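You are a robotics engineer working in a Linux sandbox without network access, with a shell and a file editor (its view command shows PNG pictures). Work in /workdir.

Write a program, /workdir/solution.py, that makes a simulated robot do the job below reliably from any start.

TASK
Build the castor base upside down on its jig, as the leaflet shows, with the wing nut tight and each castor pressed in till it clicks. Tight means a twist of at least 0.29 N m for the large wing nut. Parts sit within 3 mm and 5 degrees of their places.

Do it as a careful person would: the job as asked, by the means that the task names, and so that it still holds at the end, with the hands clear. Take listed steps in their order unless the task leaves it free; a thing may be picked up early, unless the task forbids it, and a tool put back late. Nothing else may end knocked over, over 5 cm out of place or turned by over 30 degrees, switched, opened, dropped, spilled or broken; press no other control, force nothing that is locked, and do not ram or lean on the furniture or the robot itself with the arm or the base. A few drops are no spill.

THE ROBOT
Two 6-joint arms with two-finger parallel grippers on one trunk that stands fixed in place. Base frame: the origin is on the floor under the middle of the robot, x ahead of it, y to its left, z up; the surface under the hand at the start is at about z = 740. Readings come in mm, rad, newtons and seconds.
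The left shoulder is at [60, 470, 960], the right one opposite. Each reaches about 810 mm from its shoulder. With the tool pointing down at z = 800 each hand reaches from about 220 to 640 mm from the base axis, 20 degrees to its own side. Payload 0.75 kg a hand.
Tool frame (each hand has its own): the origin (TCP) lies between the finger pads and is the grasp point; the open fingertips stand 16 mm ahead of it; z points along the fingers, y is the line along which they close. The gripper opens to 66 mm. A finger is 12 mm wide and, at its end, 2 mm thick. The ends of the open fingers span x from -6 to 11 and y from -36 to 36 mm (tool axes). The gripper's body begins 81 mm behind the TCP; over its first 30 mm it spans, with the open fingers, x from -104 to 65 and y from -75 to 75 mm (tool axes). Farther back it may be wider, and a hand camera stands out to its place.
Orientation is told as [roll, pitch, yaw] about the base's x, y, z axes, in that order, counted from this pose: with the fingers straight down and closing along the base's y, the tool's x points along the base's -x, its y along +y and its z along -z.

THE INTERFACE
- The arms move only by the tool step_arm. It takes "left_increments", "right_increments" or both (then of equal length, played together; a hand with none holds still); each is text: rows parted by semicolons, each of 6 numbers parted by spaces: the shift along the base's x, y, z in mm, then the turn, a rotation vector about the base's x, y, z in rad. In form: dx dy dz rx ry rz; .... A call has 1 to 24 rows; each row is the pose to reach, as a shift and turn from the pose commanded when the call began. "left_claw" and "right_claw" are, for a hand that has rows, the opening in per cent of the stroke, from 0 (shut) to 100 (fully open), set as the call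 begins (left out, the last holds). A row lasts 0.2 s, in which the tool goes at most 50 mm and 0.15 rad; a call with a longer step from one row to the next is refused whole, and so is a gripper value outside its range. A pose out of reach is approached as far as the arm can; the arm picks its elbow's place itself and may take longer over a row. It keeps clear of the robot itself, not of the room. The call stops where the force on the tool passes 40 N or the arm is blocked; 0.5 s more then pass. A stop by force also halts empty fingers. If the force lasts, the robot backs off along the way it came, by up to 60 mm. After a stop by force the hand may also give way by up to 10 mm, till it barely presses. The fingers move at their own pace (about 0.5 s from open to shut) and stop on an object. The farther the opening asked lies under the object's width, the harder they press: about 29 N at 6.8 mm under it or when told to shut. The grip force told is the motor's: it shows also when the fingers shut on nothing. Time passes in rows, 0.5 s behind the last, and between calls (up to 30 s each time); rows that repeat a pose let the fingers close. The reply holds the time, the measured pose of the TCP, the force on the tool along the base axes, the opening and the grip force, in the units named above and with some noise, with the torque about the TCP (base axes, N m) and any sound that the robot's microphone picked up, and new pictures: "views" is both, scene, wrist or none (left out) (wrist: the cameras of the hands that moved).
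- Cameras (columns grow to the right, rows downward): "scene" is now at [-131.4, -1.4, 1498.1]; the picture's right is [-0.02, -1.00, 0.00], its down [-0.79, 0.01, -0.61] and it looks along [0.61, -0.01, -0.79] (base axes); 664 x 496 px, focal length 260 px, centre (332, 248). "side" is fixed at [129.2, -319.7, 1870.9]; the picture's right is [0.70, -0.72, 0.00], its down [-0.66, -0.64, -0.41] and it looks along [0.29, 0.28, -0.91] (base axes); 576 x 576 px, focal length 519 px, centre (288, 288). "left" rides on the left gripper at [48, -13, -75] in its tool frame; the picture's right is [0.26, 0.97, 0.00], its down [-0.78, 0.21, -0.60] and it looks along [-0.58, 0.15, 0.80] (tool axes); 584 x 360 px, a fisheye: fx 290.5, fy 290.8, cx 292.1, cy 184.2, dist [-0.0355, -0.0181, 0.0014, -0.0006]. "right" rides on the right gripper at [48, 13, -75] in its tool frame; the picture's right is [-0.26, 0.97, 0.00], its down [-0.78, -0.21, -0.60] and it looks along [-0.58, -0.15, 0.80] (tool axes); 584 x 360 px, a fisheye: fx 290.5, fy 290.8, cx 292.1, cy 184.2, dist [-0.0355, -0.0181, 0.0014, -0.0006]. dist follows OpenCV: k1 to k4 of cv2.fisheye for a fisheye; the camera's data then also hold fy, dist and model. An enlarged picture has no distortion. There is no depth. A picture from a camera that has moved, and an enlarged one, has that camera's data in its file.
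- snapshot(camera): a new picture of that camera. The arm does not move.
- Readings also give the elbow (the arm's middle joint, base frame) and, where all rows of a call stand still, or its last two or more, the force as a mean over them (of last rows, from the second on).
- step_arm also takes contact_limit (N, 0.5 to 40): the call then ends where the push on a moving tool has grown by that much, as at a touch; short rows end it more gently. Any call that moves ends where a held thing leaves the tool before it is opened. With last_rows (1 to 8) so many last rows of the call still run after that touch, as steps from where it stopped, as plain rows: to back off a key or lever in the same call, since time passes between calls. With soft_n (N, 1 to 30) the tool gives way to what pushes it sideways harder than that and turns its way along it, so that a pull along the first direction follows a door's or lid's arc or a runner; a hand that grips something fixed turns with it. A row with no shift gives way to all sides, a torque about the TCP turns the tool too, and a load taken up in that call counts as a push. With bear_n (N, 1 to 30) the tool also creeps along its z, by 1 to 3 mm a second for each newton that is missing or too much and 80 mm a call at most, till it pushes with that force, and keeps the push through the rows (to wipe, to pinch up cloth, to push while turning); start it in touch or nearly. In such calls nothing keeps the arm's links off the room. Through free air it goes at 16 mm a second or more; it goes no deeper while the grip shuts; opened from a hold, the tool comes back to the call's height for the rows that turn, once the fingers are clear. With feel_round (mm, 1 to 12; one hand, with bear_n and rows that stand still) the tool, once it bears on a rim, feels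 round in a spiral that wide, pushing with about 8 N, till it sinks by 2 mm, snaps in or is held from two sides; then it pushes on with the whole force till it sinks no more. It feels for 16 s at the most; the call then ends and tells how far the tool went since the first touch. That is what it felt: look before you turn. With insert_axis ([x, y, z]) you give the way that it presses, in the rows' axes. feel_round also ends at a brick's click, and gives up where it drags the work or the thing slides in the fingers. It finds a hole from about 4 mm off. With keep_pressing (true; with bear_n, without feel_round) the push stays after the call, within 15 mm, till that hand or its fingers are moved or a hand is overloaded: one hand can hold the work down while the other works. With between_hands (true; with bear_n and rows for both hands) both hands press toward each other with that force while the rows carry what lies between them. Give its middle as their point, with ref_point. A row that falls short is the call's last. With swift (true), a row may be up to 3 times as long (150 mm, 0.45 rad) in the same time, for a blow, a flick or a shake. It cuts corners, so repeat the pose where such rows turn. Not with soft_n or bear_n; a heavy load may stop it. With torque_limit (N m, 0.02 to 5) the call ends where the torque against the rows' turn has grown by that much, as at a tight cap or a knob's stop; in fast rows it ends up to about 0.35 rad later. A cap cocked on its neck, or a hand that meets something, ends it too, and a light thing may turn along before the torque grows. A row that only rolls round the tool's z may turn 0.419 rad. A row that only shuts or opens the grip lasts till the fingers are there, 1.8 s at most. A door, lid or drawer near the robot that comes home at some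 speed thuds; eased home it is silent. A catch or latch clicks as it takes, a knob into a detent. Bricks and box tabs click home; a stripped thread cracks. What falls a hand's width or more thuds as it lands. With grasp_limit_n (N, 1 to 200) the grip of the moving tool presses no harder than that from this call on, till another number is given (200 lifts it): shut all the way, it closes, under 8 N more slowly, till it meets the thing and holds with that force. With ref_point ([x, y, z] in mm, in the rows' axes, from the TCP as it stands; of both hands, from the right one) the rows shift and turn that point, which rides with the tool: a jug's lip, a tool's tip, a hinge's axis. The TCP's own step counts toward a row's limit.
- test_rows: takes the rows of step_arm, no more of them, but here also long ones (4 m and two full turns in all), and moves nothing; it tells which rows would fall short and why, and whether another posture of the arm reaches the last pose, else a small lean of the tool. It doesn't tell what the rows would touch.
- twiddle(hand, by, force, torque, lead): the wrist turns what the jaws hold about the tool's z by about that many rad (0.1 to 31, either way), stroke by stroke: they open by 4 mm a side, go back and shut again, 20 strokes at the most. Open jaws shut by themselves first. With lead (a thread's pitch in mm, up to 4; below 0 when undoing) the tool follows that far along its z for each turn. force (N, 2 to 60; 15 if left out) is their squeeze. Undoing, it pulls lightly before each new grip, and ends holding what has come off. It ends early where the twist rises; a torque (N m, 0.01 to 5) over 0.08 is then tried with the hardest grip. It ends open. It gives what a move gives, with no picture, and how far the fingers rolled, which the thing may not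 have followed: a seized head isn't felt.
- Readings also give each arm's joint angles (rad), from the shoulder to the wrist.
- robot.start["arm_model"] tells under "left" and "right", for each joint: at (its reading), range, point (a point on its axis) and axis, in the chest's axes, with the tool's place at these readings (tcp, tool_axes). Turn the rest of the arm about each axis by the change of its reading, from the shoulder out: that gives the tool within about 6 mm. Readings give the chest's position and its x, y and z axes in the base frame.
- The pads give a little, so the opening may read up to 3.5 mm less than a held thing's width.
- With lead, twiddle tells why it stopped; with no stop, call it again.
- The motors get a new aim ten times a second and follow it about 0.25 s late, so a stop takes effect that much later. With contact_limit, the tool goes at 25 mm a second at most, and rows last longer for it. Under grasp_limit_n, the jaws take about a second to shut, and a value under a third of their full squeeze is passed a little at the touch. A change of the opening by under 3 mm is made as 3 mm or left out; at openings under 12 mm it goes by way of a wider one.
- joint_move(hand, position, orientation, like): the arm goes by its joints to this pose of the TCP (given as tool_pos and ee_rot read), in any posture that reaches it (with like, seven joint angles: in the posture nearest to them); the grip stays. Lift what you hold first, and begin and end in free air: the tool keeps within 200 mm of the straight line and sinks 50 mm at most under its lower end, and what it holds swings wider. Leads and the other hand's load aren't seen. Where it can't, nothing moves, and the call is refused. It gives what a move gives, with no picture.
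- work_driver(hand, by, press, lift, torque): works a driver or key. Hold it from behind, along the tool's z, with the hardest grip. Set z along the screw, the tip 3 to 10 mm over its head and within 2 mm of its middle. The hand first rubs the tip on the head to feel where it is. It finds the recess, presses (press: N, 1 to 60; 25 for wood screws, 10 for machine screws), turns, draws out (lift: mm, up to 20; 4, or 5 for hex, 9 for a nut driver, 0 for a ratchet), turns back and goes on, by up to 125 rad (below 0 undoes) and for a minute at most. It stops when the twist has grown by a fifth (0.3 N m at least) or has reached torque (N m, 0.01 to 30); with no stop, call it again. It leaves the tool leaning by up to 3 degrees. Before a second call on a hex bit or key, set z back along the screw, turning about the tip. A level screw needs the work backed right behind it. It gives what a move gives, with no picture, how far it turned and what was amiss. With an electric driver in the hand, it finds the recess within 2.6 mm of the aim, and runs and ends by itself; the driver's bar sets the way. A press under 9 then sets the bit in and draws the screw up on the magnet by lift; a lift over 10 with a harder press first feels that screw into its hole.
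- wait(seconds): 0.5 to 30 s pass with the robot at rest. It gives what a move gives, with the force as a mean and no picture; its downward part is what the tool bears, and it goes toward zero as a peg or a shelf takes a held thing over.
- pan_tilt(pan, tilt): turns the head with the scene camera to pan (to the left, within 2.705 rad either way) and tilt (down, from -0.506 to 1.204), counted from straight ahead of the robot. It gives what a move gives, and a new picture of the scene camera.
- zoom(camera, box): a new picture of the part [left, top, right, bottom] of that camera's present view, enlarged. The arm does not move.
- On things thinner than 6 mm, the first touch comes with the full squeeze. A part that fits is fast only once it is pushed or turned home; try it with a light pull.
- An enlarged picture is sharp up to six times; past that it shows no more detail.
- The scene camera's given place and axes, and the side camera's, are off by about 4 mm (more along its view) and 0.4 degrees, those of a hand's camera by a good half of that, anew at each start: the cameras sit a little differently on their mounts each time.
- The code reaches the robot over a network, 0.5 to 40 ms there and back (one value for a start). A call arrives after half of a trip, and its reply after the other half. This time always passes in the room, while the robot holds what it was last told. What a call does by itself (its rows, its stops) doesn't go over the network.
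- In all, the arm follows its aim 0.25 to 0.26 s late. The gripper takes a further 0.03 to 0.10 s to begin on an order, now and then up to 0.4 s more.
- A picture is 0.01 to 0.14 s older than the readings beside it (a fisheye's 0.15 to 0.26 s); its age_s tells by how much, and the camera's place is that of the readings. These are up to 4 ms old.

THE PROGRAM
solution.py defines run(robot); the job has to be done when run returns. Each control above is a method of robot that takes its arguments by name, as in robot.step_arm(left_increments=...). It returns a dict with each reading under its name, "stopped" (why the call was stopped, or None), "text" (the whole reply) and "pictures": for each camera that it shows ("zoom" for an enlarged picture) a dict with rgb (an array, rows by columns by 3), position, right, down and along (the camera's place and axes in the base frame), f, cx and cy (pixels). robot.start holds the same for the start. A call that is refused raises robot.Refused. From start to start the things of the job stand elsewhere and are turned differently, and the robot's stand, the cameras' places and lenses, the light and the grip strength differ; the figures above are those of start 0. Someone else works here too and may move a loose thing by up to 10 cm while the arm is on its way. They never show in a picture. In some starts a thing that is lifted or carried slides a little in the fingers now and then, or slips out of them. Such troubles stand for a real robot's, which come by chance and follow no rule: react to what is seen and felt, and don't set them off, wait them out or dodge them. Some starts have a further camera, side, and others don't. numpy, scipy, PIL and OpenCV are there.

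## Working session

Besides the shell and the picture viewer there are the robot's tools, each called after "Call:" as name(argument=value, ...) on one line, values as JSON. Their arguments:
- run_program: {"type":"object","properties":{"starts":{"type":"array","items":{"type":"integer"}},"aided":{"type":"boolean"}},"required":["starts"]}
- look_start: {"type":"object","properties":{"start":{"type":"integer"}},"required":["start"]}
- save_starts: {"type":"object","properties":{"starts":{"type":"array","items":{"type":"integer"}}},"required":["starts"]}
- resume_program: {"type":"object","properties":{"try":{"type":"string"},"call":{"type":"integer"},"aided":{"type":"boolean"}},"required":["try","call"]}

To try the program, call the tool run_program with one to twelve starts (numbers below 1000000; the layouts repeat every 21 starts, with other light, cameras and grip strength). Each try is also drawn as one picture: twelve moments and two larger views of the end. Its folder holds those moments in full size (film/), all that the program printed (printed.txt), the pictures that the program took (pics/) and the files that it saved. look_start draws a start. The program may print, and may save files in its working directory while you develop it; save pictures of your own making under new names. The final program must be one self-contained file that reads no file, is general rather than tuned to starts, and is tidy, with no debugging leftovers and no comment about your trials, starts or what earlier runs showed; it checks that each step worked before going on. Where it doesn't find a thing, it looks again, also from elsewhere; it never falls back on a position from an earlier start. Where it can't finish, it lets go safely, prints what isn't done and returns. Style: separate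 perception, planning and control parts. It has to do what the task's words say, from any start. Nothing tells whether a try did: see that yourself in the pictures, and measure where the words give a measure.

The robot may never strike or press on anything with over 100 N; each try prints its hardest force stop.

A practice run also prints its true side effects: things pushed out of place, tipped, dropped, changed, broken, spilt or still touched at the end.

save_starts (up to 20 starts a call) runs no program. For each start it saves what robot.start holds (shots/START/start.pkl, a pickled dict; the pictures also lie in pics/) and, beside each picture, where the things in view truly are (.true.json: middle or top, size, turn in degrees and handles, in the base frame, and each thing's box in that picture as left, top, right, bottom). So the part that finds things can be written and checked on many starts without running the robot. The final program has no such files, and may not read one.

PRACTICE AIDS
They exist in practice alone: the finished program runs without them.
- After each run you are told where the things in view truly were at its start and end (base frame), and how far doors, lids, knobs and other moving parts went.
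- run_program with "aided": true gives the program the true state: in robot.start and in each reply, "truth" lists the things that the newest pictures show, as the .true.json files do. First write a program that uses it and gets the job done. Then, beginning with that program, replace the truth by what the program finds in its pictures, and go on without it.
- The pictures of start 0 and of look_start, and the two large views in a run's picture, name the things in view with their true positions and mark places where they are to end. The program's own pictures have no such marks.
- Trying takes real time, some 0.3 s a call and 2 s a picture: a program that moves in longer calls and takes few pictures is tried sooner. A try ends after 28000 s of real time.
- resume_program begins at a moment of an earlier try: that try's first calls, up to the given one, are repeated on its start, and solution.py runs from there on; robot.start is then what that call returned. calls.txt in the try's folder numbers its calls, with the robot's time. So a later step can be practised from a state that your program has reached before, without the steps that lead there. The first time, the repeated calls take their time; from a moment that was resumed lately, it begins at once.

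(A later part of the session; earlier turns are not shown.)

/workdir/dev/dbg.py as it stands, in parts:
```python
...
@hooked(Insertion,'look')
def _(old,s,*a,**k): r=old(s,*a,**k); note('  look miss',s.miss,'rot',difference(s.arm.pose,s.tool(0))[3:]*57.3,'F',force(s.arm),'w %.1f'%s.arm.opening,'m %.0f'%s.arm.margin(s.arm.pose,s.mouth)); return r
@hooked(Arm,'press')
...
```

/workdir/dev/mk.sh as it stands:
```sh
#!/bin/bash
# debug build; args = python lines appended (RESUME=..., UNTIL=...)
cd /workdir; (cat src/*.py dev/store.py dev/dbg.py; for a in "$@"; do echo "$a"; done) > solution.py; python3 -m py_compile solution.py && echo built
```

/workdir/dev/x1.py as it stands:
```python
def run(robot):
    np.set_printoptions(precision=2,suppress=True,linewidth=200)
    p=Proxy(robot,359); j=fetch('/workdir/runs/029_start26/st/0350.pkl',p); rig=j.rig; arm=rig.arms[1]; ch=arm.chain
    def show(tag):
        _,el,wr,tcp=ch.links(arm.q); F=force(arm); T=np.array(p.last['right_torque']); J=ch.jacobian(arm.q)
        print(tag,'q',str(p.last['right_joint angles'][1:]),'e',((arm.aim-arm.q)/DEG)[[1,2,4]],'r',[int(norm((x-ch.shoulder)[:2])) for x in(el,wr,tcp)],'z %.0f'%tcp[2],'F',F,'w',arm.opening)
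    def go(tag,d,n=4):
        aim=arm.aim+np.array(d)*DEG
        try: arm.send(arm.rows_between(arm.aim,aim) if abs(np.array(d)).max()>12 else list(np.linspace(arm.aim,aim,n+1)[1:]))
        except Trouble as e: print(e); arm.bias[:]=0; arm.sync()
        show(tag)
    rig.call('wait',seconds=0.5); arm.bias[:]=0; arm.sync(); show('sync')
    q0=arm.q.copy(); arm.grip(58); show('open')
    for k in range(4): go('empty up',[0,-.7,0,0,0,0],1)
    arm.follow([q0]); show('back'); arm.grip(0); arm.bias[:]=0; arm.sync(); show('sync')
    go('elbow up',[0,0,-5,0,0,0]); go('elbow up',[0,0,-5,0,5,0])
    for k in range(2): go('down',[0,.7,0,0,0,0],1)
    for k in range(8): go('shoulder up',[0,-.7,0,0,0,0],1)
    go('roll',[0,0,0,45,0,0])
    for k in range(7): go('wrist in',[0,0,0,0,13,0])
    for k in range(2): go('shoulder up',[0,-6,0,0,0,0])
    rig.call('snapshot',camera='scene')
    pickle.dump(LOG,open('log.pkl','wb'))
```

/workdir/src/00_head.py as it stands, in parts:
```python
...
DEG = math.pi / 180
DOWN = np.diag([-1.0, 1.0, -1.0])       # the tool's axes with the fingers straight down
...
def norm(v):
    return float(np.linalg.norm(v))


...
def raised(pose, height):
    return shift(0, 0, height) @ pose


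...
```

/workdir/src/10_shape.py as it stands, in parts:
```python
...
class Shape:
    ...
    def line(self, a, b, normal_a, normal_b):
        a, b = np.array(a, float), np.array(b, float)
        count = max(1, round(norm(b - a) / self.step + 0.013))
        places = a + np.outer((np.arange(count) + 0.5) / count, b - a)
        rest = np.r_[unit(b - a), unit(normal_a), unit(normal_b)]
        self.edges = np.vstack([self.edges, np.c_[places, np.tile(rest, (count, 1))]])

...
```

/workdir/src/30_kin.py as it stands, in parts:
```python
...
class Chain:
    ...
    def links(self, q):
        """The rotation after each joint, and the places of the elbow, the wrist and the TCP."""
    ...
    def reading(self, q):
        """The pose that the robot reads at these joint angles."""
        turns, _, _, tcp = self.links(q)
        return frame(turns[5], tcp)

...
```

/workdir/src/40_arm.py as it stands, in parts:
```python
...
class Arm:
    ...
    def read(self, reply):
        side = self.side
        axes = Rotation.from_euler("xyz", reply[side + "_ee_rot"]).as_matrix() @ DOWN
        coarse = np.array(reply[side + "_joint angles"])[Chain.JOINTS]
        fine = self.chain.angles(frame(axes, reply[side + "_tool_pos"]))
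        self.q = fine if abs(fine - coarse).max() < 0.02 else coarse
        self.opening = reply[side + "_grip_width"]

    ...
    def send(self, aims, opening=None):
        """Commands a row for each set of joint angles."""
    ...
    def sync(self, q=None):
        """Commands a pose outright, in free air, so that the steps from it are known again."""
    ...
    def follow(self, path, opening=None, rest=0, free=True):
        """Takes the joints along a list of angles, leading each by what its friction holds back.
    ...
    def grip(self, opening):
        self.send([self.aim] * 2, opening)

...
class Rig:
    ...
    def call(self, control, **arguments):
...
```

```bash
cd /workdir; python3 - <<'E'
s=open('dev/x1.py').read()
s=s[:s.index("    q0=arm.q.copy()")]+"""    go('elbow up',[0,0,-5,0,0,0]); go('elbow up',[0,0,-5,0,5,0]); go('roll',[0,0,0,45,0,0]); q0=arm.q.copy()
    for pitch in (.5,.95,1.2,1.45,1.7,2.05):
        out=[]
        for rate in (.004,.012,.025,.05,.09):
            q=q0.copy(); q[4]=pitch
            try:
                arm.bias[:]=0; arm.follow([q-[0,.005,0,0,0,0]],free=False); arm.bias[:]=0; arm.sync(); a=arm.q[1]
                total=.06 if rate<.01 else .09 if pitch<1.3 else .14
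                n=int(np.ceil(total/rate)); arm.send([arm.aim-np.array([0,total*(k+1)/n,0,0,0,0]) for k in range(n)])
                out.append('%.3f: %.1f e%.1f'%(rate,(a-arm.q[1])/DEG,(arm.aim-arm.q)[1]/DEG)); ok=(arm.aim-arm.q)[1]>-3.9*DEG
            except Trouble as e: out.append('%.3f: stop'%rate); arm.sync(); ok=False
            if not ok and rate>.02: break
        _,el,wr,tcp=ch.links(q); r=[norm((x-ch.shoulder)[:2]) for x in(el,wr,tcp)]
        print(pitch,np.round(r),'M %.0f'%(np.dot(r,[.82,1.12,.84])),out)
"""+s[s.index("    rig.call('snapshot'"):]
open('dev/x1.py','w').write(s)
E
dev/mk.sh "$(cat dev/x1.py)"
```

```text
built
```

Call:
resume_program(try="029_start26", call=359)

```text
start 26: the program ran to its end; ended at 486 s after 73 calls; force stops 1, the hardest at 40 N; side effects: sb disc is still touched; picture: runs/033_start26/film.png
truly, at the start (base frame, mm): stool leg middle [348.0, 243.0, 760.0], turned -99.0 degrees; castor bush middle [356.0, -135.0, 752.0], turned -81.0 degrees; stool leg middle [433.0, 397.0, 760.0], turned 85.0 degrees; castor bush middle [315.0, -353.0, 752.0], turned 121.0 degrees; stool leg middle [508.0, 337.0, 760.0], turned 84.0 degrees; castor bush middle [712.0, -389.0, 752.0], turned -27.0 degrees; stool leg middle [709.0, 304.0, 760.0], turned 98.0 degrees; castor bush middle [310.0, -206.0, 752.0], turned -169.0 degrees; stool leg middle [617.0, 354.0, 760.0], turned -86.0 degrees; castor bush middle [472.0, -330.0, 764.0], turned 97.0 degrees; clamp disc middle [764.0, -290.0, 748.0], turned 16.0 degrees; clamp washer middle [380.0, -250.0, 763.0], turned -90.0 degrees; stool castor middle [643.0, -243.0, 761.0], turned 4.0 degrees; stool castor middle [322.0, -445.0, 761.0],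 turned 145.0 degrees; stool castor middle [629.0, -486.0, 761.0], turned 84.0 degrees; stool castor middle [435.0, -489.0, 761.0], turned -73.0 degrees
truly, at the end (base frame, mm): stool leg middle [520.0, -105.0, 782.0], turned -105.0 degrees; castor bush middle [356.0, -135.0, 752.0], turned -81.0 degrees; stool leg middle [654.0, -51.0, 782.0], turned -33.0 degrees; castor bush middle [315.0, -353.0, 752.0], turned 121.0 degrees; stool leg middle [644.0, 93.0, 782.0], turned 39.0 degrees; castor bush middle [712.0, -389.0, 752.0], turned -27.0 degrees; stool leg middle [503.0, 127.0, 782.0], turned 113.0 degrees; castor bush middle [310.0, -206.0, 752.0], turned -169.0 degrees; stool leg middle [428.0, 1.0, 782.0], turned -173.0 degrees; castor bush middle [472.0, -330.0, 764.0], turned 97.0 degrees; clamp disc middle [495.0, -209.0, 983.0], turned 90.0 degrees; clamp washer middle [380.0, -250.0, 763.0], turned -90.0 degrees; stool castor middle [643.0, -243.0, 761.0], turned 4.0 degrees; stool castor middle [322.0, -445.0, 761.0], turned 145.0 degrees; stool castor middle [629.0, -486.0, 761.0], turned 84.0 degrees; stool castor middle [435.0, -489.0, 761.0], turned -73.0 degrees
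sync q [1.175, 0.0, 0.806, 0.663, 0.41, -0.744] e [-1.45 -0.4  -0.21] r [299, 574, 719] z 771 F [ 2.2  0.5 -2.8] w 38.3
elbow up q [1.169, 0.0, 0.724, 0.656, 0.415, -0.735] e [-1.11 -0.9  -0.41] r [299, 583, 738] z 809 F [-4.3 -0.8 -0.7] w 38.3
elbow up q [1.168, 0.0, 0.637, 0.648, 0.503, -0.724] e [-1.04 -0.92 -0.33] r [299, 590, 745] z 838 F [-10.   -1.3  -0.5] w 38.3
roll q [1.183, 0.0, 0.627, 1.422, 0.497, -0.728] e [-1.86 -0.31 -0.13] r [300, 591, 764] z 893 F [ 5.  -0.2 -3.4] w 38.3
0.5 [300. 592. 764.] M 1551 ['0.004: 0.1 e-4.9', '0.012: -0.1 e-6.9', '0.025: 0.2 e-6.3']
0.95 [300. 592. 717.] M 1511 ['0.004: 0.1 e-4.9', '0.012: 0.2 e-6.3', '0.025: 0.1 e-6.6']
1.2 [300. 592. 681.] M 1480 ['0.004: 0.4 e-4.4', '0.012: 0.3 e-6.3', '0.025: 0.2 e-6.1']
1.45 [300. 592. 639.] M 1445 ['0.004: 1.6 e-3.1', '0.012: 6.2 e-3.2', '0.025: 1.7 e-7.5']
1.7 [300. 592. 593.] M 1407 ['0.004: 1.4 e-3.1', '0.012: 6.3 e-2.9', '0.025: 6.1 e-3.1', '0.050: 6.4 e-2.7', '0.090: stop']
2.05 [300. 592. 526.] M 1350 ['0.004: 1.5 e-3.1', '0.012: 6.0 e-2.9', '0.025: 6.8 e-2.2', '0.050: 6.0 e-3.0', '0.090: 7.0 e-2.1']
```

```bash
cd /workdir; grep -E "MOVE|TROUBLE|FITTED|look miss|release|grasp|TURN|turned " runs/029_start28/notes.txt | grep -v overview | awk -F'[][ ]' '$2>=330 && $2<=700' | sed -E 's/ +/ /g; s/ w [0-9.]+ m [0-9-]+//; s/look miss//' | cut -c1-150 | awk '{ if ($0 ~ /rot/) { split($0,a,"rot"); printf "%s | ", a[1] } else print "\n" $0 }' | cut -c1-1100 | head -60
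```

```text
[333 348s] find_released leg s0.81 n355 d[ 0.5 0. -0. -0. 0.3 -0.2] cpu 0.1

[333 348s] FITTED leg 4

[333 348s] TURN -24

[341 363s] turned -26.6 -> 143.3

[341 363s] MOVE left leg [461.5 236.1 761.9] cost 0.4 

[347 375s] grasp 17 tilt 21 q [ 0.47 0.64 1.67 0.51 0.71 -1.42] miss [-0.4 -0.7 1.4 0.2 0.1 -0.2] width 33.8 of 34.6 F [ 0.7 -0.2 5. ]
[350 379s]  [-2.5 3. 49.2]  | [357 384s]  [ 0.8 0.1 44.6]  | [363 388s]  [ 0.7 -0.1 44.7]  | [369 392s]  [ 1.2 -2. 44.4]  | [374 395s]  [ 0. -0.1 43.5]  | [376 397s]  [-0.8 -0.7 30.6]  | 
[377 399s] release [404.9 -12. 762.3] off [-0.5 -0.3 0.2 -0.1 -0.1 0.2] tilt 21 q [ 0.97 0.99 0.9 -0.17 0.94 0.45] F [-5.7 7.9 7.7]

[381 403s] find_released leg s0.82 n381 d[-0.2 -0.3 0.6 0.4 -0.5 0.3] cpu 0.1

[381 403s] FITTED leg 0

[381 403s] TURN 114

[390 422s] turned 96.3 -> -119.0

[390 422s] MOVE left leg [668.1 257.6 760.4] cost 7.4 staging

[400 441s] grasp 67 tilt 31 q [ 0.35 1.13 0.72 -0.45 0.92 -2.17] miss [-2.4 0.9 -1.6 -0.1 1.2 -0.8] width 33.8 of 33.9 F [-0.7 0.4 1.2]

[409 456s] release [550. 340. 740.] off [-0.2 -0.9 1.5 -0.4 -0.4 0.2] tilt 23 q [0.2 0.88 1.2 0.47 1.02 1.62] F [-4.5 2.1 4.3]

[413 460s] find_released leg s0.82 n409 d[ 0.9 -0.4 1.9 -0.3 -0.2 -0.3] cpu 0.1

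[413 460s] MOVE left leg [550.9 339.7 761.9] cost 0.6 

[420 468s] grasp 19 tilt 28 q [ 0.33 0.94 1.1 -0.32 1.5 2.52] miss [ 0.4 -0.8 -0.6 -0.3 -0.2 -0.3] width 33.8 of 34.6 F [0.8 0.4 0. ]
[424 477s]  [-2.3 -2.3 56.9]  | [431 482s]  [-0.4 0.5 42.9]  | [437 486s]  [-0.5 -0.8 43.6]  | [442 490s]  [ 0.4 -0.5 43.7]  | [446 492s]  [ 0.1 -0.3 43.8]  | [448 494s]  [ 1.2 -0.9 40.4]  | [456 499s]  [-0.8 -0.5 43.4]  | [462 503s]  [-1.1 0.8 42.7]  | [468 507s]  [ 1.1 -1.6 44. ]  | [474 512s]  [-0.1 1.1 43.4]  | [476 513s]  [ 1.5 -0.7 40.5]  | [484 519s]  [ 2.8 -2.3 46.7]  | [490 523s]  [-0.5 0.5 42.3]  | [496 527s]  [-0.3 0.3 44.5]  | [498 528s]  [ 1.2 -0.3 39.5]  | [506 534s]  [ 1.4 -0.5 46.1]  | [512 538s]  [ 1. -0.6 44.7]  | [518 542s]  [-1.9 0.9 42.3]  | [524 546s]  [-0.4 0.4 43.8]  | [526 548s]  [ 2.9 -3.1 40.8]  | [534 554s]  [ 0.7 0.2 44.1]  | [540 558s]  [ 0.1 -0. 44.3]  | [542 559s]  [ 1.9 -3.2 40.5]  | 
[543 560s] TROUBLE Trouble the leg does not go into its seat ['fit_one', 'carry_out', '_', 'carry_out', 'seat', 'enter']

[551 571s] release [550. 340. 740.] off [ 1.7 -0.4 1.2 0.1 -0.2 0.2] tilt 26 q [ 0.21 0.93 1.1 0.25 1.52 -2.62] F [-7.5 2.3 4.1]

[555 575s] find_released leg s0.79 n375 d[ 0.7 -0.7 1.6 0.2 -0. 0.4] cpu 0.1

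[569 581s] MOVE left leg [550.6 339.2 761.6] cost 0.7 

[576 596s] grasp 19 tilt 28 q [ 0.21 0.96 1.07 0.26 1.55 -2.62] miss [-0.2 -0.7 0.3 -0.2 0.1 -0.2] width 33.8 of 34.6 F [-2.5 0.9 3.4]
[579 601s]  [-1.9 -0.3 56.9]  | [586 606s]  [-1.5 -0.2 42.6]  | [592 610s]  [-0.3 -0.2 42.7]  | [594 612s]  [ 1.5 -0.6 40.8]  | [602 617s]  [ 0.5 -1.3 45.3]  | [608 621s]  [ 0.8 -1.3 45.3]  | [614 625s]  [-0.3 0.6 43.9]  | [620 630s]  [-0.3 0.6 43.1]  | [622 631s]  [ 1.3 -0.3 39.5]  | [630 637s]  [ 1.6 -1.6 43.3]  | [634 640s]  [-0.2 0.6 43.4]  | [640 644s]  [ 1.2 0.4 43.1]  | [646 648s]  [ 2.3 -0.6 42.5]  | [648 649s]  [ 0.5 0.3 37.5]  | [655 654s]  [-0.9 0.4 44.3]  | [658 656s]  [ 0.1 -0.1 44.2]  | [660 658s]  [ 2. -0.9 39.7]  | [665 661s]  [ 0.4 0. 42.6]  | [667 663s]  [ 0.4 -2.3 40.7]  | 
[668 664s] TROUBLE Trouble the leg does not go into its seat ['fit_one', 'carry_out', '_', 'carry_out', 'seat', 'enter']

[670 670s] TROUBLE Stopped the left arm stopped: stopped in row 14 (left hand): the held thing left the tool; the commanded pose is now the measured o

[685 677s] MOVE left leg [546.7 341.8 761.2] cost 1.0 

[691 690s] grasp 39 tilt 21 q [ 0.2 0.94 1.07 0.2 1.46 -2.63] miss [-0.2 -0.4 -0. 0.3 0.1 0.1] width 31.9 of 32.6 F [ 2.8 -0.3 7.5]
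[694 695s]  [-1. -2.1 59.5]  | 
```

```bash
cd /workdir; for r in 029_start37 029_start28 029_start21; do echo == $r; grep -E "MOVE|TROUBLE|FITTED|STOP|HEARD|TURN|turned .* ->" runs/$r/notes.txt | sed -E 's/ +/ /g; s/\(the readings.*//; s/castor bush/bush/; s/clamp //; s/\[[0-9. -]+\] cost/c/' | cut -c1-90 | tr '\n' ';' | cut -c1-5200; echo; done
```

```text
== 029_start37
[51 56s] MOVE right bush c 4.0 staging;[68 92s] MOVE right bush c 4.2 staging;[84 116s] MOVE left bush c 4.1 staging;[103 147s] MOVE left leg c 0.8 ;[146 188s] FITTED leg 2;[146 188s] TURN 96;[154 203s] turned 57.6 -> 58.1;[154 203s] MOVE left leg c 0.5 ;[191 237s] FITTED leg 1;[191 237s] TURN 102;[199 256s] turned 107.2 -> 163.7;[199 256s] MOVE left leg c 1.5 ;[291 338s] FITTED leg 4;[291 338s] MOVE left leg c 0.2 ;[422 443s] FITTED leg 0;[422 443s] TURN 102;[429 456s] turned 106.7 -> -92.9;[429 456s] MOVE left leg c 6.1 staging;[446 480s] MOVE left leg c 0.0 ;[479 513s] FITTED leg 3;[479 513s] MOVE right castor c 7.0 staging;[500 545s] MOVE right disc c 0.1 ;[527 574s] FITTED disc 0;[527 574s] MOVE right washer c 2.6 ;[557 605s] FITTED washer 0;[557 605s] MOVE right wing nut c 7.3 staging;[573 625s] MOVE right wing nut c 0.3 ;[599 649s] FITTED wing nut 0;[645 722s] STOP stopped in row 13 (right hand): the held thing left the tool; the commande;[652 731s] STOP stopped in row 13 (right hand): the held thing left the tool; the commande;[723 800s] MOVE left bush c 0.3 ;[745 828s] FITTED bush 3;[745 828s] MOVE right bush c 0.3 ;[768 856s] FITTED bush 0;[768 856s] MOVE right bush c 0.3 ;[794 883s] FITTED bush 4;[794 883s] MOVE right bush c 2.8 ;[854 935s] FITTED bush 1;[854 935s] TURN 96;[861 948s] turned 101.6 -> 4.4;[861 948s] MOVE right bush c 0.9 ;[872 960s] STOP stopped in row 2 (right hand): the held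 thing left the tool; the commanded;[872 960s] TROUBLE Stopped the right arm stopped: stopped in row 2 (right hand): the held ;[888 967s] MOVE right bush c 6.6 staging;[910 997s] MOVE right bush c 1.9 ;[936 1030s] FITTED bush 2;[950 1038s] MOVE right castor c 0.8 ;[953 1048s] TROUBLE Replan ['fit_one', 'carry_out', '_', 'carry_out', 'sight'];[953 1048s] MOVE right castor c 2.0 ;[973 1078s] HEARD snap;[977 1082s] FITTED castor 3;[977 1082s] MOVE right castor c 2.9 ;[1009 1117s] HEARD snap;[1013 1121s] FITTED castor 4;[1013 1121s] MOVE right castor c 5.3 staging;[1030 1144s] MOVE right castor c 1.2 ;[1061 1181s] HEARD snap;[1065 1185s] FITTED castor 2;[1065 1185s] TURN -102;[1072 1198s] turned -82.4 -> -80.8;[1072 1198s] MOVE right castor c 5.2 staging;[1090 1224s] MOVE right castor c 0.8 ;[1120 1257s] HEARD snap;[1124 1260s] FITTED castor 0;[1124 1260s] TURN -24;[1133 1278s] turned -19.3 -> -96.8;[1133 1278s] MOVE right castor c 5.5 staging;[1154 1310s] MOVE right castor c 1.1 ;[1157 1317s] TROUBLE Replan ['fit_one', 'carry_out', '_', 'carry_out', 'sight'];[1157 1317s] MOVE right castor c 5.1 staging;[1177 1348s] MOVE right castor c 1.1 ;[1206 1386s] HEARD snap;[1210 1390s] FITTED castor 1;[1223 1396s] TURN 95;[1230 1413s] turned 100.8 -> 6.0;[1230 1413s] TURN -6;[1238 1429s] turned -6.3 -> -0.3;

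== 029_start28
[50 49s] MOVE right bush c 4.0 staging;[52 65s] TROUBLE Mislaid the bush is not where it was ['fit_one', 'clear', 'carry_out', '_;[65 69s] MOVE right bush c 4.1 staging;[81 96s] MOVE left leg c 0.6 ;[116 134s] FITTED leg 2;[116 134s] TURN 36;[124 149s] turned 40.5 -> 40.7;[124 149s] MOVE left leg c 1.2 ;[198 210s] TROUBLE Trouble the leg does not go into its seat ['fit_one', 'carry_out', '_',;[223 229s] MOVE left leg c 0.3 ;[279 283s] FITTED leg 1;[279 283s] TURN 126;[289 304s] turned 132.7 -> 171.9;[289 304s] MOVE left leg c 1.8 ;[333 348s] FITTED leg 4;[333 348s] TURN -24;[341 363s] turned -26.6 -> 143.3;[341 363s] MOVE left leg c 0.4 ;[381 403s] FITTED leg 0;[381 403s] TURN 114;[390 422s] turned 96.3 -> -119.0;[390 422s] MOVE left leg c 7.4 staging;[413 460s] MOVE left leg c 0.6 ;[543 560s] TROUBLE Trouble the leg does not go into its seat ['fit_one', 'carry_out', '_',;[569 581s] MOVE left leg c 0.7 ;[668 664s] TROUBLE Trouble the leg does not go into its seat ['fit_one', 'carry_out', '_',;[670 670s] STOP stopped in row 14 (left hand): the held thing left the tool; the commanded;[670 670s] TROUBLE Stopped the left arm stopped: stopped in row 14 (left hand): the held t;[685 677s] MOVE left leg c 1.0 ;[754 739s] FITTED leg 3;[754 739s] MOVE right castor c 8.1 staging;[770 768s] MOVE right castor c 5.2 staging;[788 789s] MOVE right disc c 0.3 ;[812 814s] FITTED disc 0;[812 814s] MOVE right washer c 2.3 ;[838 842s] FITTED washer 0;[838 842s] MOVE right wing nut c 0.3 ;[876 875s] FITTED wing nut 0;[916 940s] STOP stopped in row 13 (right hand): the held thing left the tool; the commande;[993 1018s] MOVE right bush c 0.3 ;[1012 1043s] FITTED bush 0;[1012 1043s] MOVE right bush c 0.3 ;[1041 1070s] FITTED bush 4;[1041 1070s] MOVE right bush c 0.9 ;[1060 1094s]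 FITTED bush 1;[1060 1094s] TURN 120;[1068 1108s] turned 124.5 -> 2.3;[1068 1108s] MOVE right bush c 0.4 ;[1098 1137s] FITTED bush 3;[1098 1137s] MOVE right bush c 2.3 ;[1128 1167s] FITTED bush 2;[1141 1172s] MOVE right castor c 0.7 ;[1170 1206s] HEARD snap;[1174 1210s] FITTED castor 3;[1174 1210s] MOVE right castor c 0.9 ;[1202 1242s] HEARD snap;[1206 1245s] FITTED castor 4;[1206 1245s] MOVE right castor c 1.1 ;[1233 1277s] HEARD snap;[1237 1280s] FITTED castor 2;[1237 1280s] TURN -96;[1244 1293s] turned -95.5 -> -96.0;[1244 1293s] MOVE right castor c 2.2 ;[1266 1318s] HEARD snap;[1270 1322s] FITTED castor 0;[1270 1322s] MOVE right castor c 4.3 ;[1319 1371s] HEARD snap;[1323 1375s] FITTED castor 1;[1336 1379s] TURN 94;[1344 1397s] turned 98.8 -> 4.9;[1344 1397s] TURN -5;[1351 1408s] turned -12.3 -> -7.4;[1351 1408s] TURN 7;[1358 1417s] turned 13.4 -> 6.1;[1358 1417s] TURN -6;[1365 1425s] turned -12.4 -> -6.3;[1365 1425s] TURN 6;[1372 1434s] turned 13.3 -> 7.0;[1372 1434s] TURN -7;[1379 1443s] turned -13.6 -> -6.5;[1379 1443s] TURN 7;[1387 1452s] turned 13.9 -> 7.4;[1387 1452s] TURN -7;[1394 1461s] turned -15.2 -> -7.9;[1394 1461s] TURN 8;[1401 1470s] turned 12.9 -> 5.0;[1401 1470s] TURN -5;[1408 1478s] turned -11.3 -> -6.2;[1408 1478s] TURN 6;[1416 1488s] turned 12.1 -> 5.9;[1416 1488s] TURN -6;[1423 1496s] turned -13.0 -> -7.1;[1423 1496s] TURN 7;[1430 1505s] turned 14.5 -> 7.3;[1430 1505s] TURN -7;[1437 1514s] turned -14.8 -> -7.4;[1437 1514s] TURN 7;[1444 1523s] turned 12.7 -> 5.3;[1444 1523s] TURN -5;[1451 1531s] turned -12.7 -> -7.3;[1451 1531s] TURN 7;[1458 1540s] turned 14.6 -> 7.3;[1458 1540s] TURN -7;[1465 1549s] turned -11.7 -> -4.4;[1465 1549s] TURN 4;[1472 1558s] turned 10.7 -> 6.2;[1472 1558s] TURN -6;[1479 1566s] turned -14.0 -> -7.8;[1479 1566s] TURN 8;[1486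 1576s] turned 14.2 -> 6.4;[1486 1576s] TURN -6;[1493 1584s] turned -12.7 -> -6.3;[1493 1584s] TURN 6;[1500 1593s] turned 13.2 -> 6.8;[1500 1593s] TURN -7;[1507 1602s] turned -14.9 -> -8.1;[1507 1602s] TURN 8;[1514 1611s] turned 13.8 -> 5.7;[1514 1611s] TURN -6;[1521 1620s] turned -12.2 -> -6.5;[1521 1620s] TURN 6;[1528 1628s] turned 13.4 -> 6.9;[1528 1628s] TURN -7;[1535 1637s] turned -13.3 -> -6.4;[1535 1637s] TURN 6;[1542 1646s] turned 13.7 -> 7.3;[1542 1646s] TURN -7;[1549 1655s] turned -15.4 -> -8.1;[1549 1655s] TURN 8;[1556 1664s] turned 14.8 -> 6.8;[1556 1664s] TURN -7;[1563 1672s] turned -15.0 -> -8.2;[1563 1672s] TURN 8;[1570 1681s] turned 14.2 -> 6.0;[1570 1681s] TURN -6;[1577 1690s] turned -13.0 -> -7.0;[1577 1690s] TURN 7;[1584 1699s] turned 12.9 -> 5.9;[1584 1699s] TURN -6;[1591 1707s] turned -11.2 -> -5.4;[1591 1707s] TURN 5;[1598 1716s] turned 13.1 -> 7.8;[1598 1716s] TURN -8;[1605 1725s] turned -14.1 -> -6.3;[1605 1725s] TURN 6;[1612 1734s] turned 13.6 -> 7.2;[1612 1734s] TURN -7;[1619 1743s] turned -15.2 -> -8.0;[1619 1743s] TURN 8;[1626 1752s] turned 15.4 -> 7.5;[1626 1752s] TURN -7;[1633 1760s] turned -15.7 -> -8.3;[1633 1760s] TURN 8;[1640 1770s] turned 15.4 -> 7.1;[1640 1770s] TURN -7;[1647 1778s] turned -13.9 -> -6.8;[1647 1778s] TURN 7;[1654 1787s] turned 15.3 -> 8.5;[1654 1787s] TURN -9;[1661 1796s] turned -15.8 -> -7.3;[1661 1796s] TURN 7;[1668 1805s] turned 14.2 -> 6.9;[1668 1805s] TURN -7;[1675 1814s] turned -14.8 -> -7.8;[1675 1814s] TURN 8;[1682 1823s] turned 13.8 -> 6.0;[1682 1823s] TURN -6;[1689 1832s] turned -13.7 -> -7.7;[1689 1832s] TURN 8;[1696 1841s

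== 029_start21
[51 52s] MOVE right bush c 5.9 staging;[70 88s] MOVE left leg c 0.0 ;[98 126s] FITTED leg 1;[98 126s] MOVE left leg c 0.6 ;[120 155s] FITTED leg 0;[120 155s] TURN -108;[127 168s] turned -91.3 -> -91.8;[127 168s] MOVE left leg c 0.4 ;[259 264s] FITTED leg 2;[259 264s] MOVE left leg c 0.7 ;[295 298s] FITTED leg 3;[295 298s] TURN -90;[302 310s] turned -74.6 -> -163.9;[302 310s] MOVE left leg c 1.4 ;[329 342s] FITTED leg 4;[329 342s] MOVE right castor c 4.6 staging;[350 372s] MOVE right disc c 0.3 ;[382 400s] FITTED disc 0;[382 400s] MOVE right washer c 2.9 ;[410 429s] FITTED washer 0;[410 429s] MOVE right wing nut c 2.5 ;[449 464s] FITTED wing nut 0;[462 489s] STOP stopped in row 10 (left hand): the held thing left the tool; the commanded;[490 528s] STOP stopped in row 13 (left hand): the held thing left the tool; the commanded;[507 554s] STOP stopped in row 13 (left hand): the held thing left the tool; the commanded;[555 600s] MOVE right bush c 0.3 ;[655 682s] TROUBLE Trouble the bush does not go into its seat ['fit_one', 'carry_out', '_';[679 702s] MOVE right bush c 0.3 ;[702 729s] FITTED bush 4;[702 729s] MOVE right bush c 0.3 ;[724 752s] FITTED bush 0;[724 752s] MOVE right bush c 3.3 ;[743 780s] MOVE right bush c 3.0 ;[812 836s] TROUBLE Trouble the bush does not go into its seat ['fit_one', 'carry_out', '_';[837 858s] TURN 168;[845 876s] turned 98.8 -> -63.8;[845 876s] MOVE right bush c 0.6 ;[870 902s] FITTED bush 3;[870 902s] MOVE right bush c 4.1 ;[970 981s] FITTED bush 2;[970 981s] TURN 78;[979 1000s] turned 77.7 -> 10.7;[979 1000s] MOVE right castor c 4.5 staging;[1001 1037s] MOVE right bush c 6.6 staging;[1019 1062s] MOVE right bush c 1.9 ;[1047 1092s] FITTED bush 1;[1073 1101s] TURN 18;[1080 1123s] turned 18.5 -> 26.3;[1080 1123s] MOVE left bush c 1.4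 ;[1083 1131s] TROUBLE Mislaid the bush is not where it was ['fit_one', 'carry_out', '_', 'c;[1096 1136s] TROUBLE Trouble no way was found to take the bush ['fit_one', 'carry_out'];[1112 1149s] TROUBLE Trouble no way was found to take the bush ['fit_one', 'carry_out'];[1126 1157s] TROUBLE Trouble no way was found to take the bush ['fit_one', 'carry_out'];[1138 1157s] TROUBLE Trouble no way was found to take the bush ['fit_one', 'carry_out'];
```

```bash
cd /workdir; python3 - <<'E'
s=open('dev/x1.py').read()
s=s[:s.index("    go('elbow up'")]+"""    arm.grip(60); arm.line(raised(arm.pose,60),pace=10)
    rng=np.random.default_rng(1)
    def jm(aim):
        pose=ch.reading(aim); ang=Rotation.from_matrix(pose[:3,:3]@DOWN).as_euler('xyz'); t=p.t
        rig.call('joint_move',hand='right',position=pose[:3,3].tolist(),orientation=ang.tolist(),like=np.insert(aim,2,0).tolist()); arm.aim=aim; return p.t-t
    def st(aim): t=p.t; arm.send([aim]); return p.t-t
    for q in (np.array([.2,.95,.88,.2,1.0,-.4]),):
        arm.follow([q]); A=arm.aim.copy(); d=np.array([.3,2.6,-1.6,1,-1,1])*DEG
        for f in (jm,st):
            jm(A); P=[];Q=[];T=[]
            for k in range(9):
                f(A-d); T.append(f(A)); P.append(arm.pose[:3,3]); Q.append(arm.q/DEG)
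            print(f.__name__,'t',np.mean(T),'pos sd',np.std(P,0),'step sd',np.std(np.diff(P,axis=0),0)/1.41,'q sd',np.std(Q,0),'e',A/DEG-np.mean(Q,0))
        jm(A)
        for j,sg in((2,1),(4,1),(0,1),(3,1),(1,-1)):
            out=[]; q0=arm.q.copy()
            for k in range(7): a=arm.aim.copy(); a[j]+=sg*(.4 if j==1 else .15)*DEG; jm(a); out.append((arm.q-q0)[j]/DEG)
            print('joint',j,np.array(out),'all',(arm.q-q0)/DEG)
"""+s[s.index("    rig.call('snapshot'"):]
open('dev/x2.py','w').write(s)
E
dev/mk.sh "$(cat dev/x2.py)"
```

```text
built
```

Call:
resume_program(try="029_start26", call=359)

```text
start 26: the program ran to its end; ended at 453 s after 80 calls; force stops 0; side effects: none; picture: runs/034_start26/film.png
truly, at the start (base frame, mm): stool leg middle [348.0, 243.0, 760.0], turned -99.0 degrees; castor bush middle [356.0, -135.0, 752.0], turned -81.0 degrees; stool leg middle [433.0, 397.0, 760.0], turned 85.0 degrees; castor bush middle [315.0, -353.0, 752.0], turned 121.0 degrees; stool leg middle [508.0, 337.0, 760.0], turned 84.0 degrees; castor bush middle [712.0, -389.0, 752.0], turned -27.0 degrees; stool leg middle [709.0, 304.0, 760.0], turned 98.0 degrees; castor bush middle [310.0, -206.0, 752.0], turned -169.0 degrees; stool leg middle [617.0, 354.0, 760.0], turned -86.0 degrees; castor bush middle [472.0, -330.0, 764.0], turned 97.0 degrees; clamp disc middle [764.0, -290.0, 748.0], turned 16.0 degrees; clamp washer middle [380.0, -250.0, 763.0], turned -90.0 degrees; stool castor middle [643.0, -243.0, 761.0], turned 4.0 degrees; stool castor middle [322.0, -445.0, 761.0], turned 145.0 degrees; stool castor middle [629.0, -486.0, 761.0], turned 84.0 degrees; stool castor middle [435.0, -489.0, 761.0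], turned -73.0 degrees
truly, at the end (base frame, mm): stool leg middle [520.0, -105.0, 782.0], turned -105.0 degrees; castor bush middle [356.0, -135.0, 752.0], turned -81.0 degrees; stool leg middle [654.0, -51.0, 782.0], turned -33.0 degrees; castor bush middle [315.0, -353.0, 752.0], turned 121.0 degrees; stool leg middle [644.0, 93.0, 782.0], turned 39.0 degrees; castor bush middle [712.0, -389.0, 752.0], turned -27.0 degrees; stool leg middle [503.0, 127.0, 782.0], turned 113.0 degrees; castor bush middle [310.0, -206.0, 752.0], turned -169.0 degrees; stool leg middle [428.0, 1.0, 782.0], turned -173.0 degrees; castor bush middle [472.0, -330.0, 764.0], turned 97.0 degrees; clamp disc middle [764.0, -291.0, 748.0], turned 16.0 degrees; clamp washer middle [380.0, -250.0, 763.0], turned -90.0 degrees; stool castor middle [643.0, -243.0, 761.0], turned 4.0 degrees; stool castor middle [322.0, -445.0, 761.0], turned 145.0 degrees; stool castor middle [629.0, -486.0, 761.0], turned 84.0 degrees; stool castor middle [435.0, -489.0, 761.0], turned -73.0 degrees
sync q [1.175, 0.0, 0.806, 0.663, 0.41, -0.744] e [-1.45 -0.4  -0.21] r [299, 574, 719] z 771 F [ 2.2  0.5 -2.8] w 38.3
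jm t 0.7555555555555631 pos sd [0.22 0.4  0.15] step sd [0.25 0.34 0.18] q sd [0.03 0.12 0.28 0.15 0.29 0.15] e [ 0.16 -0.36 -1.09  0.26 -0.18  0.27]
st t 0.7222222222222222 pos sd [0.76 0.38 0.49] step sd [0.7  0.25 0.46] q sd [0.04 0.17 0.4  0.15 0.25 0.13] e [ 0.11 -0.51 -0.81  0.34 -0.25  0.04]
joint 2 [0.2  0.53 0.68 1.1  1.21 1.55 1.73] all [-0.01  0.08  1.73  0.55 -1.21  0.01]
joint 4 [0.75 0.79 0.65 0.77 0.81 0.82 1.39] all [ 0.05 -0.05  0.08 -0.07  1.39 -0.14]
joint 0 [0.   0.14 0.34 0.4  0.57 0.77 1.06] all [ 1.06  0.07 -0.13 -0.24  0.15  0.23]
joint 3 [-0.01  0.5   0.61  0.61  0.6   1.1   1.1 ] all [ 0.04 -0.01 -0.04  1.1   0.06 -0.29]
joint 1 [-0.06 -0.1  -0.15  0.01 -0.54 -1.   -1.28] all [ 0.   -1.28 -0.1  -0.06  0.13  0.46]
```

```bash
cd /workdir; sed -n 1,75p src/23_survey.py; grep -n -A22 "def make_bush\|def bush" src/11_parts.py | head -60; grep -n "def fit" -A52 src/20_fit.py
```

```text
def stitch(pictures):
    """One picture out of enlarged parts of the same camera's view."""
    f = pictures[0]["f"]
    boxes = np.array([np.r_[-p["cx"], -p["cy"], np.shape(p["rgb"])[1] - p["cx"],
                            np.shape(p["rgb"])[0] - p["cy"]] * f / p["f"] for p in pictures])
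    low = boxes[:, :2].min(0) + 2
    size = (boxes[:, 2:].max(0) - 2 - low).astype(int)
    rgb = np.zeros((size[1], size[0], 3), np.uint8)
    for picture, box in zip(pictures, boxes):
        scale = f / picture["f"]
        cv2.warpAffine(np.ascontiguousarray(picture["rgb"]),
                       np.c_[np.eye(2) * scale, box[:2] - low + (scale - 1) / 2],
                       tuple(size), rgb, cv2.INTER_LINEAR, cv2.BORDER_TRANSPARENT)
    return dict(pictures[0], rgb=rgb, cx=-low[0], cy=-low[1])


class Colours:
    """A view's colours, as they differ from that of the bare work top round the jig."""

    def __init__(self, view, centre):
        colour = np.log(cv2.GaussianBlur(view.rgb.astype(np.float32), (0, 0), 2) + 10)
        smooth = view.tensor(2.0)[..., ::2].sum(2) < FAINT ** 2
        spots = tuple(self.samples(view, centre).astype(int).T[::-1])
        usual = self.commonest(colour[spots][smooth[spots]] if smooth[spots].any() else colour[spots])
        colour -= usual
        self.light, self.warmth = colour.mean(2), colour[..., 0] - colour[..., 2]
        tint = np.linalg.norm(colour - self.light[..., None], axis=2) / max(norm(usual - usual.mean()), 0.08)
        patches = cv2.connectedComponents((smooth & (tint < 1.1)).astype(np.uint8), connectivity=4)[1]
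        area, plain = np.bincount(patches.ravel()), smooth & (tint < 0.7)
        self.shaded = (tint < 0.9) & (self.light > -0.9) & (self.light < 0.2)
        tint, light = (np.bincount(patches.ravel(), part.ravel()) / np.maximum(area, 1) for part in (tint, self.light))
        bare = (area > 300) & (tint < 0.55) & (light > -0.6) & (light < 0.25) & (np.arange(len(area)) > 0)
        self.bare = bare[patches]
        broad = cv2.morphologyEx((self.bare & plain).astype(np.uint8), cv2.MORPH_OPEN, round_kernel(8))
        count, patches = cv2.connectedComponents(broad)
        self.top = (np.bincount(patches[spots], minlength=count) > 0.03 * len(spots[0]))[patches] & (broad > 0)

    @staticmethod
    def samples(view, centre):
        """Pixels of the work top to both sides of the jig; many of them show it bare."""
        places = centre + np.array(list(itertools.product(range(-220, 201, 20), range(-460, 461, 20), [0])))
        pixels = view.project(places[np.linalg.norm(places - centre, axis=1) > 235])
        return pixels[view.contains(pixels)]

    @staticmethod
    def commonest(colours):
        hues = colours - 0.85 * colours.mean(1, keepdims=True)
        alike = np.linalg.norm(hues[:, None] - hues, axis=-1) < 0.06
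        return np.median(colours[alike[alike.sum(1).argmax()]], 0)

    def like(self, shape):
        """The pixels that have a colour which a part may have."""
        darkest, lightest, coldest, warmest = TONES[shape]
        return ((self.light > darkest) & (self.light < lightest) & ~self.bare
                & (self.warmth > coldest) & (self.warmth < warmest))


def all_round(count):
    """Directions that are spread evenly over the sphere."""
    rise = (np.arange(count) + 0.5) / count * 2 - 1
    angles = np.arange(count) * math.pi * (3 - math.sqrt(5))
    return np.c_[np.sqrt(1 - rise ** 2)[:, None] * np.c_[np.cos(angles), np.sin(angles)], rise]


def pitched(step):
    """Directions all round in a shape's x-z plane."""
    return [(math.sin(angle * DEG), 0, math.cos(angle * DEG)) for angle in range(0, 360, step)]


TONES = {LEG: (-3, 3, -0.3, 0.5), DISC: (-1, 1, 0.65, 3), CASTOR: (-3, -0.25, -0.1, 0.5),
         WASHER: (-0.3, 1, 0, 0.6), BUSH: (-0.25, 3, 0.05, 0.6), NUT: (-1, 1, -0.3, 0.6)}
USUAL_RESTS = {     # in the order of the search: large parts first
    LEG: resting(LEG, [EZ], 72), DISC: resting(DISC, [EZ], 1), CASTOR: resting(CASTOR, [EY, -EY], 24),
115:def bush_shape():
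116-    """A bush. Origin: the middle of its narrow end; z: toward the flange."""
117-    bush = Shape(1.3, "bush")
118-    bush.ring(12.5, BUSH_TOP)
119-    bush.ring(12.5, BUSH_TOP - FLANGE, -1)
120-    bush.drum(12.5, BUSH_TOP - FLANGE, BUSH_TOP, sides=20)
121-    bush.ring(6.5, BUSH_TOP, outward=-1)
122-    bush.wall(8.02, 1.8, BUSH_TOP - FLANGE)
123-    bush.ring(8.02, 1.8, -1)
124-    bush.ring(5.3, 0, -1, outward=-1)
125-    bush.drum(8.02, 0.3, BUSH_TOP - FLANGE)
126-    return bush
127-
128-
129-def nut_shape():
130-    """The wing nut. Origin: the middle of its seat; x: along the wings."""
131-    nut = Shape(1.3, "wing nut")
132-    nut.ring(11.5, 14.15)
133-    nut.ring(5.3, 14.15, outward=-1)
134-    nut.wall(11.5, 0, 14.15)
135-    nut.ring(11.5, 0, -1)
136-    nut.drum(11.5, 0, 14.15)
137-    wing = [(9.6, 2.8), (19.2, 6.2), (24.8, 16), (24, 24.7), (16.4, 24.85), (8, 12.6)]
144:def fit(sightings, widths=(5, 3, 2, 1.3, 1, 1)):
145-    """Adjusts the free bodies and cameras till the models' edges lie on the pictures' edges.
146-
147-    sightings is a list of (view, bodies). Each body is left with its covariance, the number of
148-    its edge samples that were in sight and the share of them that found an edge.
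149-    """
150-    bodies = dict.fromkeys(b for view, group in sightings for b in (view.camera, *group))
151-    free = [b for b in bodies if b.spread is not None]
152-    slots = {b: slice(6 * i, 6 * i + 6) for i, b in enumerate(free)}
153-    samples = {}
154-    for count, width in enumerate(widths):
155-        normal, pull = np.zeros((6 * len(free),) * 2), np.zeros(6 * len(free))
156-        for body in free:
157-            weight = np.linalg.inv(body.spread)
158-            normal[slots[body], slots[body]] = weight
159-            pull[slots[body]] = weight @ untwist(inverse(body.pose) @ body.guess)
160-        trusts = {b: [] for b in bodies}
161-        for view, group in sightings:
162-            for body in group:
163-                if count % 2 == 0:
164-                    samples[view, body] = visible_edges(view, body, group)
165-                places, tangents, _ = samples[view, body]
166-                if not len(places):
167-                    continue
168-                pixels, normals, local = edge_pixels(view, body, places, tangents)
169-                offsets, trust = match_edges(view, pixels, normals, width)
170-                trusts[body].append(trust)
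171-                slope = np.c_[normals, -(normals * local[:, :2]).sum(1) / local[:, 2]]
172-                slope *= view.f / local[:, 2:]
173-                jacobian = np.zeros((len(places), len(pull)))
174-                if view.camera in slots:
175-                    jacobian[:, slots[view.camera]] = np.c_[-slope, np.cross(slope, local)]
176-                if body in slots:
177-                    own = slope @ (view.camera.pose[:3, :3].T @ body.pose[:3, :3])
178-                    jacobian[:, slots[body]] = np.c_[own, np.cross(places, own)]
179-                weighted = jacobian.T * (trust / (1.5 * width ** 2))
180-                normal += weighted @ jacobian
181-                pull += weighted @ offsets
182-        covariance = np.linalg.inv(normal) if free else normal
183-        step = covariance @ pull
184-        for body in free:
185-            body.pose = body.pose @ twist(step[slots[body]])
186-            body.covariance = covariance[slots[body], slots[body]]
187-    for body, parts in trusts.items():
188-        body.seen = sum(map(len, parts))
189-        body.support = float(np.concatenate(parts).mean()) if parts else 0.0
190-
191-
192-def best_offset(view, bodies, reach):
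193-    """The shift in the picture, up to reach pixels, that lays the bodies' edges best on its edges."""
194-    found = [edge_pixels(view, b, *visible_edges(view, b, bodies)[:2])[:2] for b in bodies]
195-    pixels, normals = (np.vstack(part) for part in zip(*found))
196-    if len(pixels) < 8:
```

```bash
cd /workdir; sed -n 1,130p src/10_shape.py | grep -n "def \|^class \|\"\"\"" ; grep -E "find_load castor bush" runs/029_start21/notes.txt | awk '{print $1,$6,$7,$8,$9,$10,$11,$12,$13,$14}' | sed -n 1,200p | awk '{ s=$0; gsub(/[][d]/," ",s); n=split(s,a," "); if (a[7]^2+a[8]^2>9) print }' | head -20
```

```text
6:class Solid:
7:    """A convex piece of a thing."""
9:    def __init__(self, points):
18:class Shape:
19:    """A rigid thing: its sharp edges and round walls for the eye, and its convex pieces."""
21:    def __init__(self, step=2.0, name="thing"):
29:    def points(self):
33:    def cloud(self):
34:        """Some two hundred points all over it."""
39:    def middle(self):
43:    def radius(self):
46:    def corners(self, margin):
50:    def line(self, a, b, normal_a, normal_b):
57:    def outline(self, corners, z, facing=1, closed=True):
58:        """The level edges of an anticlockwise outline; z may be one height for each corner."""
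63:    def upright(self, before, corner, after, low, high):
64:        """The upright edge at a corner of an anticlockwise outline."""
68:    def ring(self, radius, z, facing=1, outward=1, base=np.eye(4), arc=(0, 2 * math.pi)):
77:    def wall(self, radius, low, high, base=np.eye(4), top_radius=None):
78:        """A round wall, seen by its two outlines."""
86:    def drum(self, radius, low, high, base=np.eye(4), top_radius=None, sides=16):
92:    def block(self, xs, ys, zs, base=np.eye(4)):
95:    def board(self, half_length, half_width, low, high, base=np.eye(4)):
96:        """A plain block with its edges."""
103:    def join(self, other, place):
104:        """Takes in another shape that sits at a place on this one."""
110:    def facing(self, eye):
111:        """The edge samples that face an eye in the thing's frame: places, tangents, numbers."""
```

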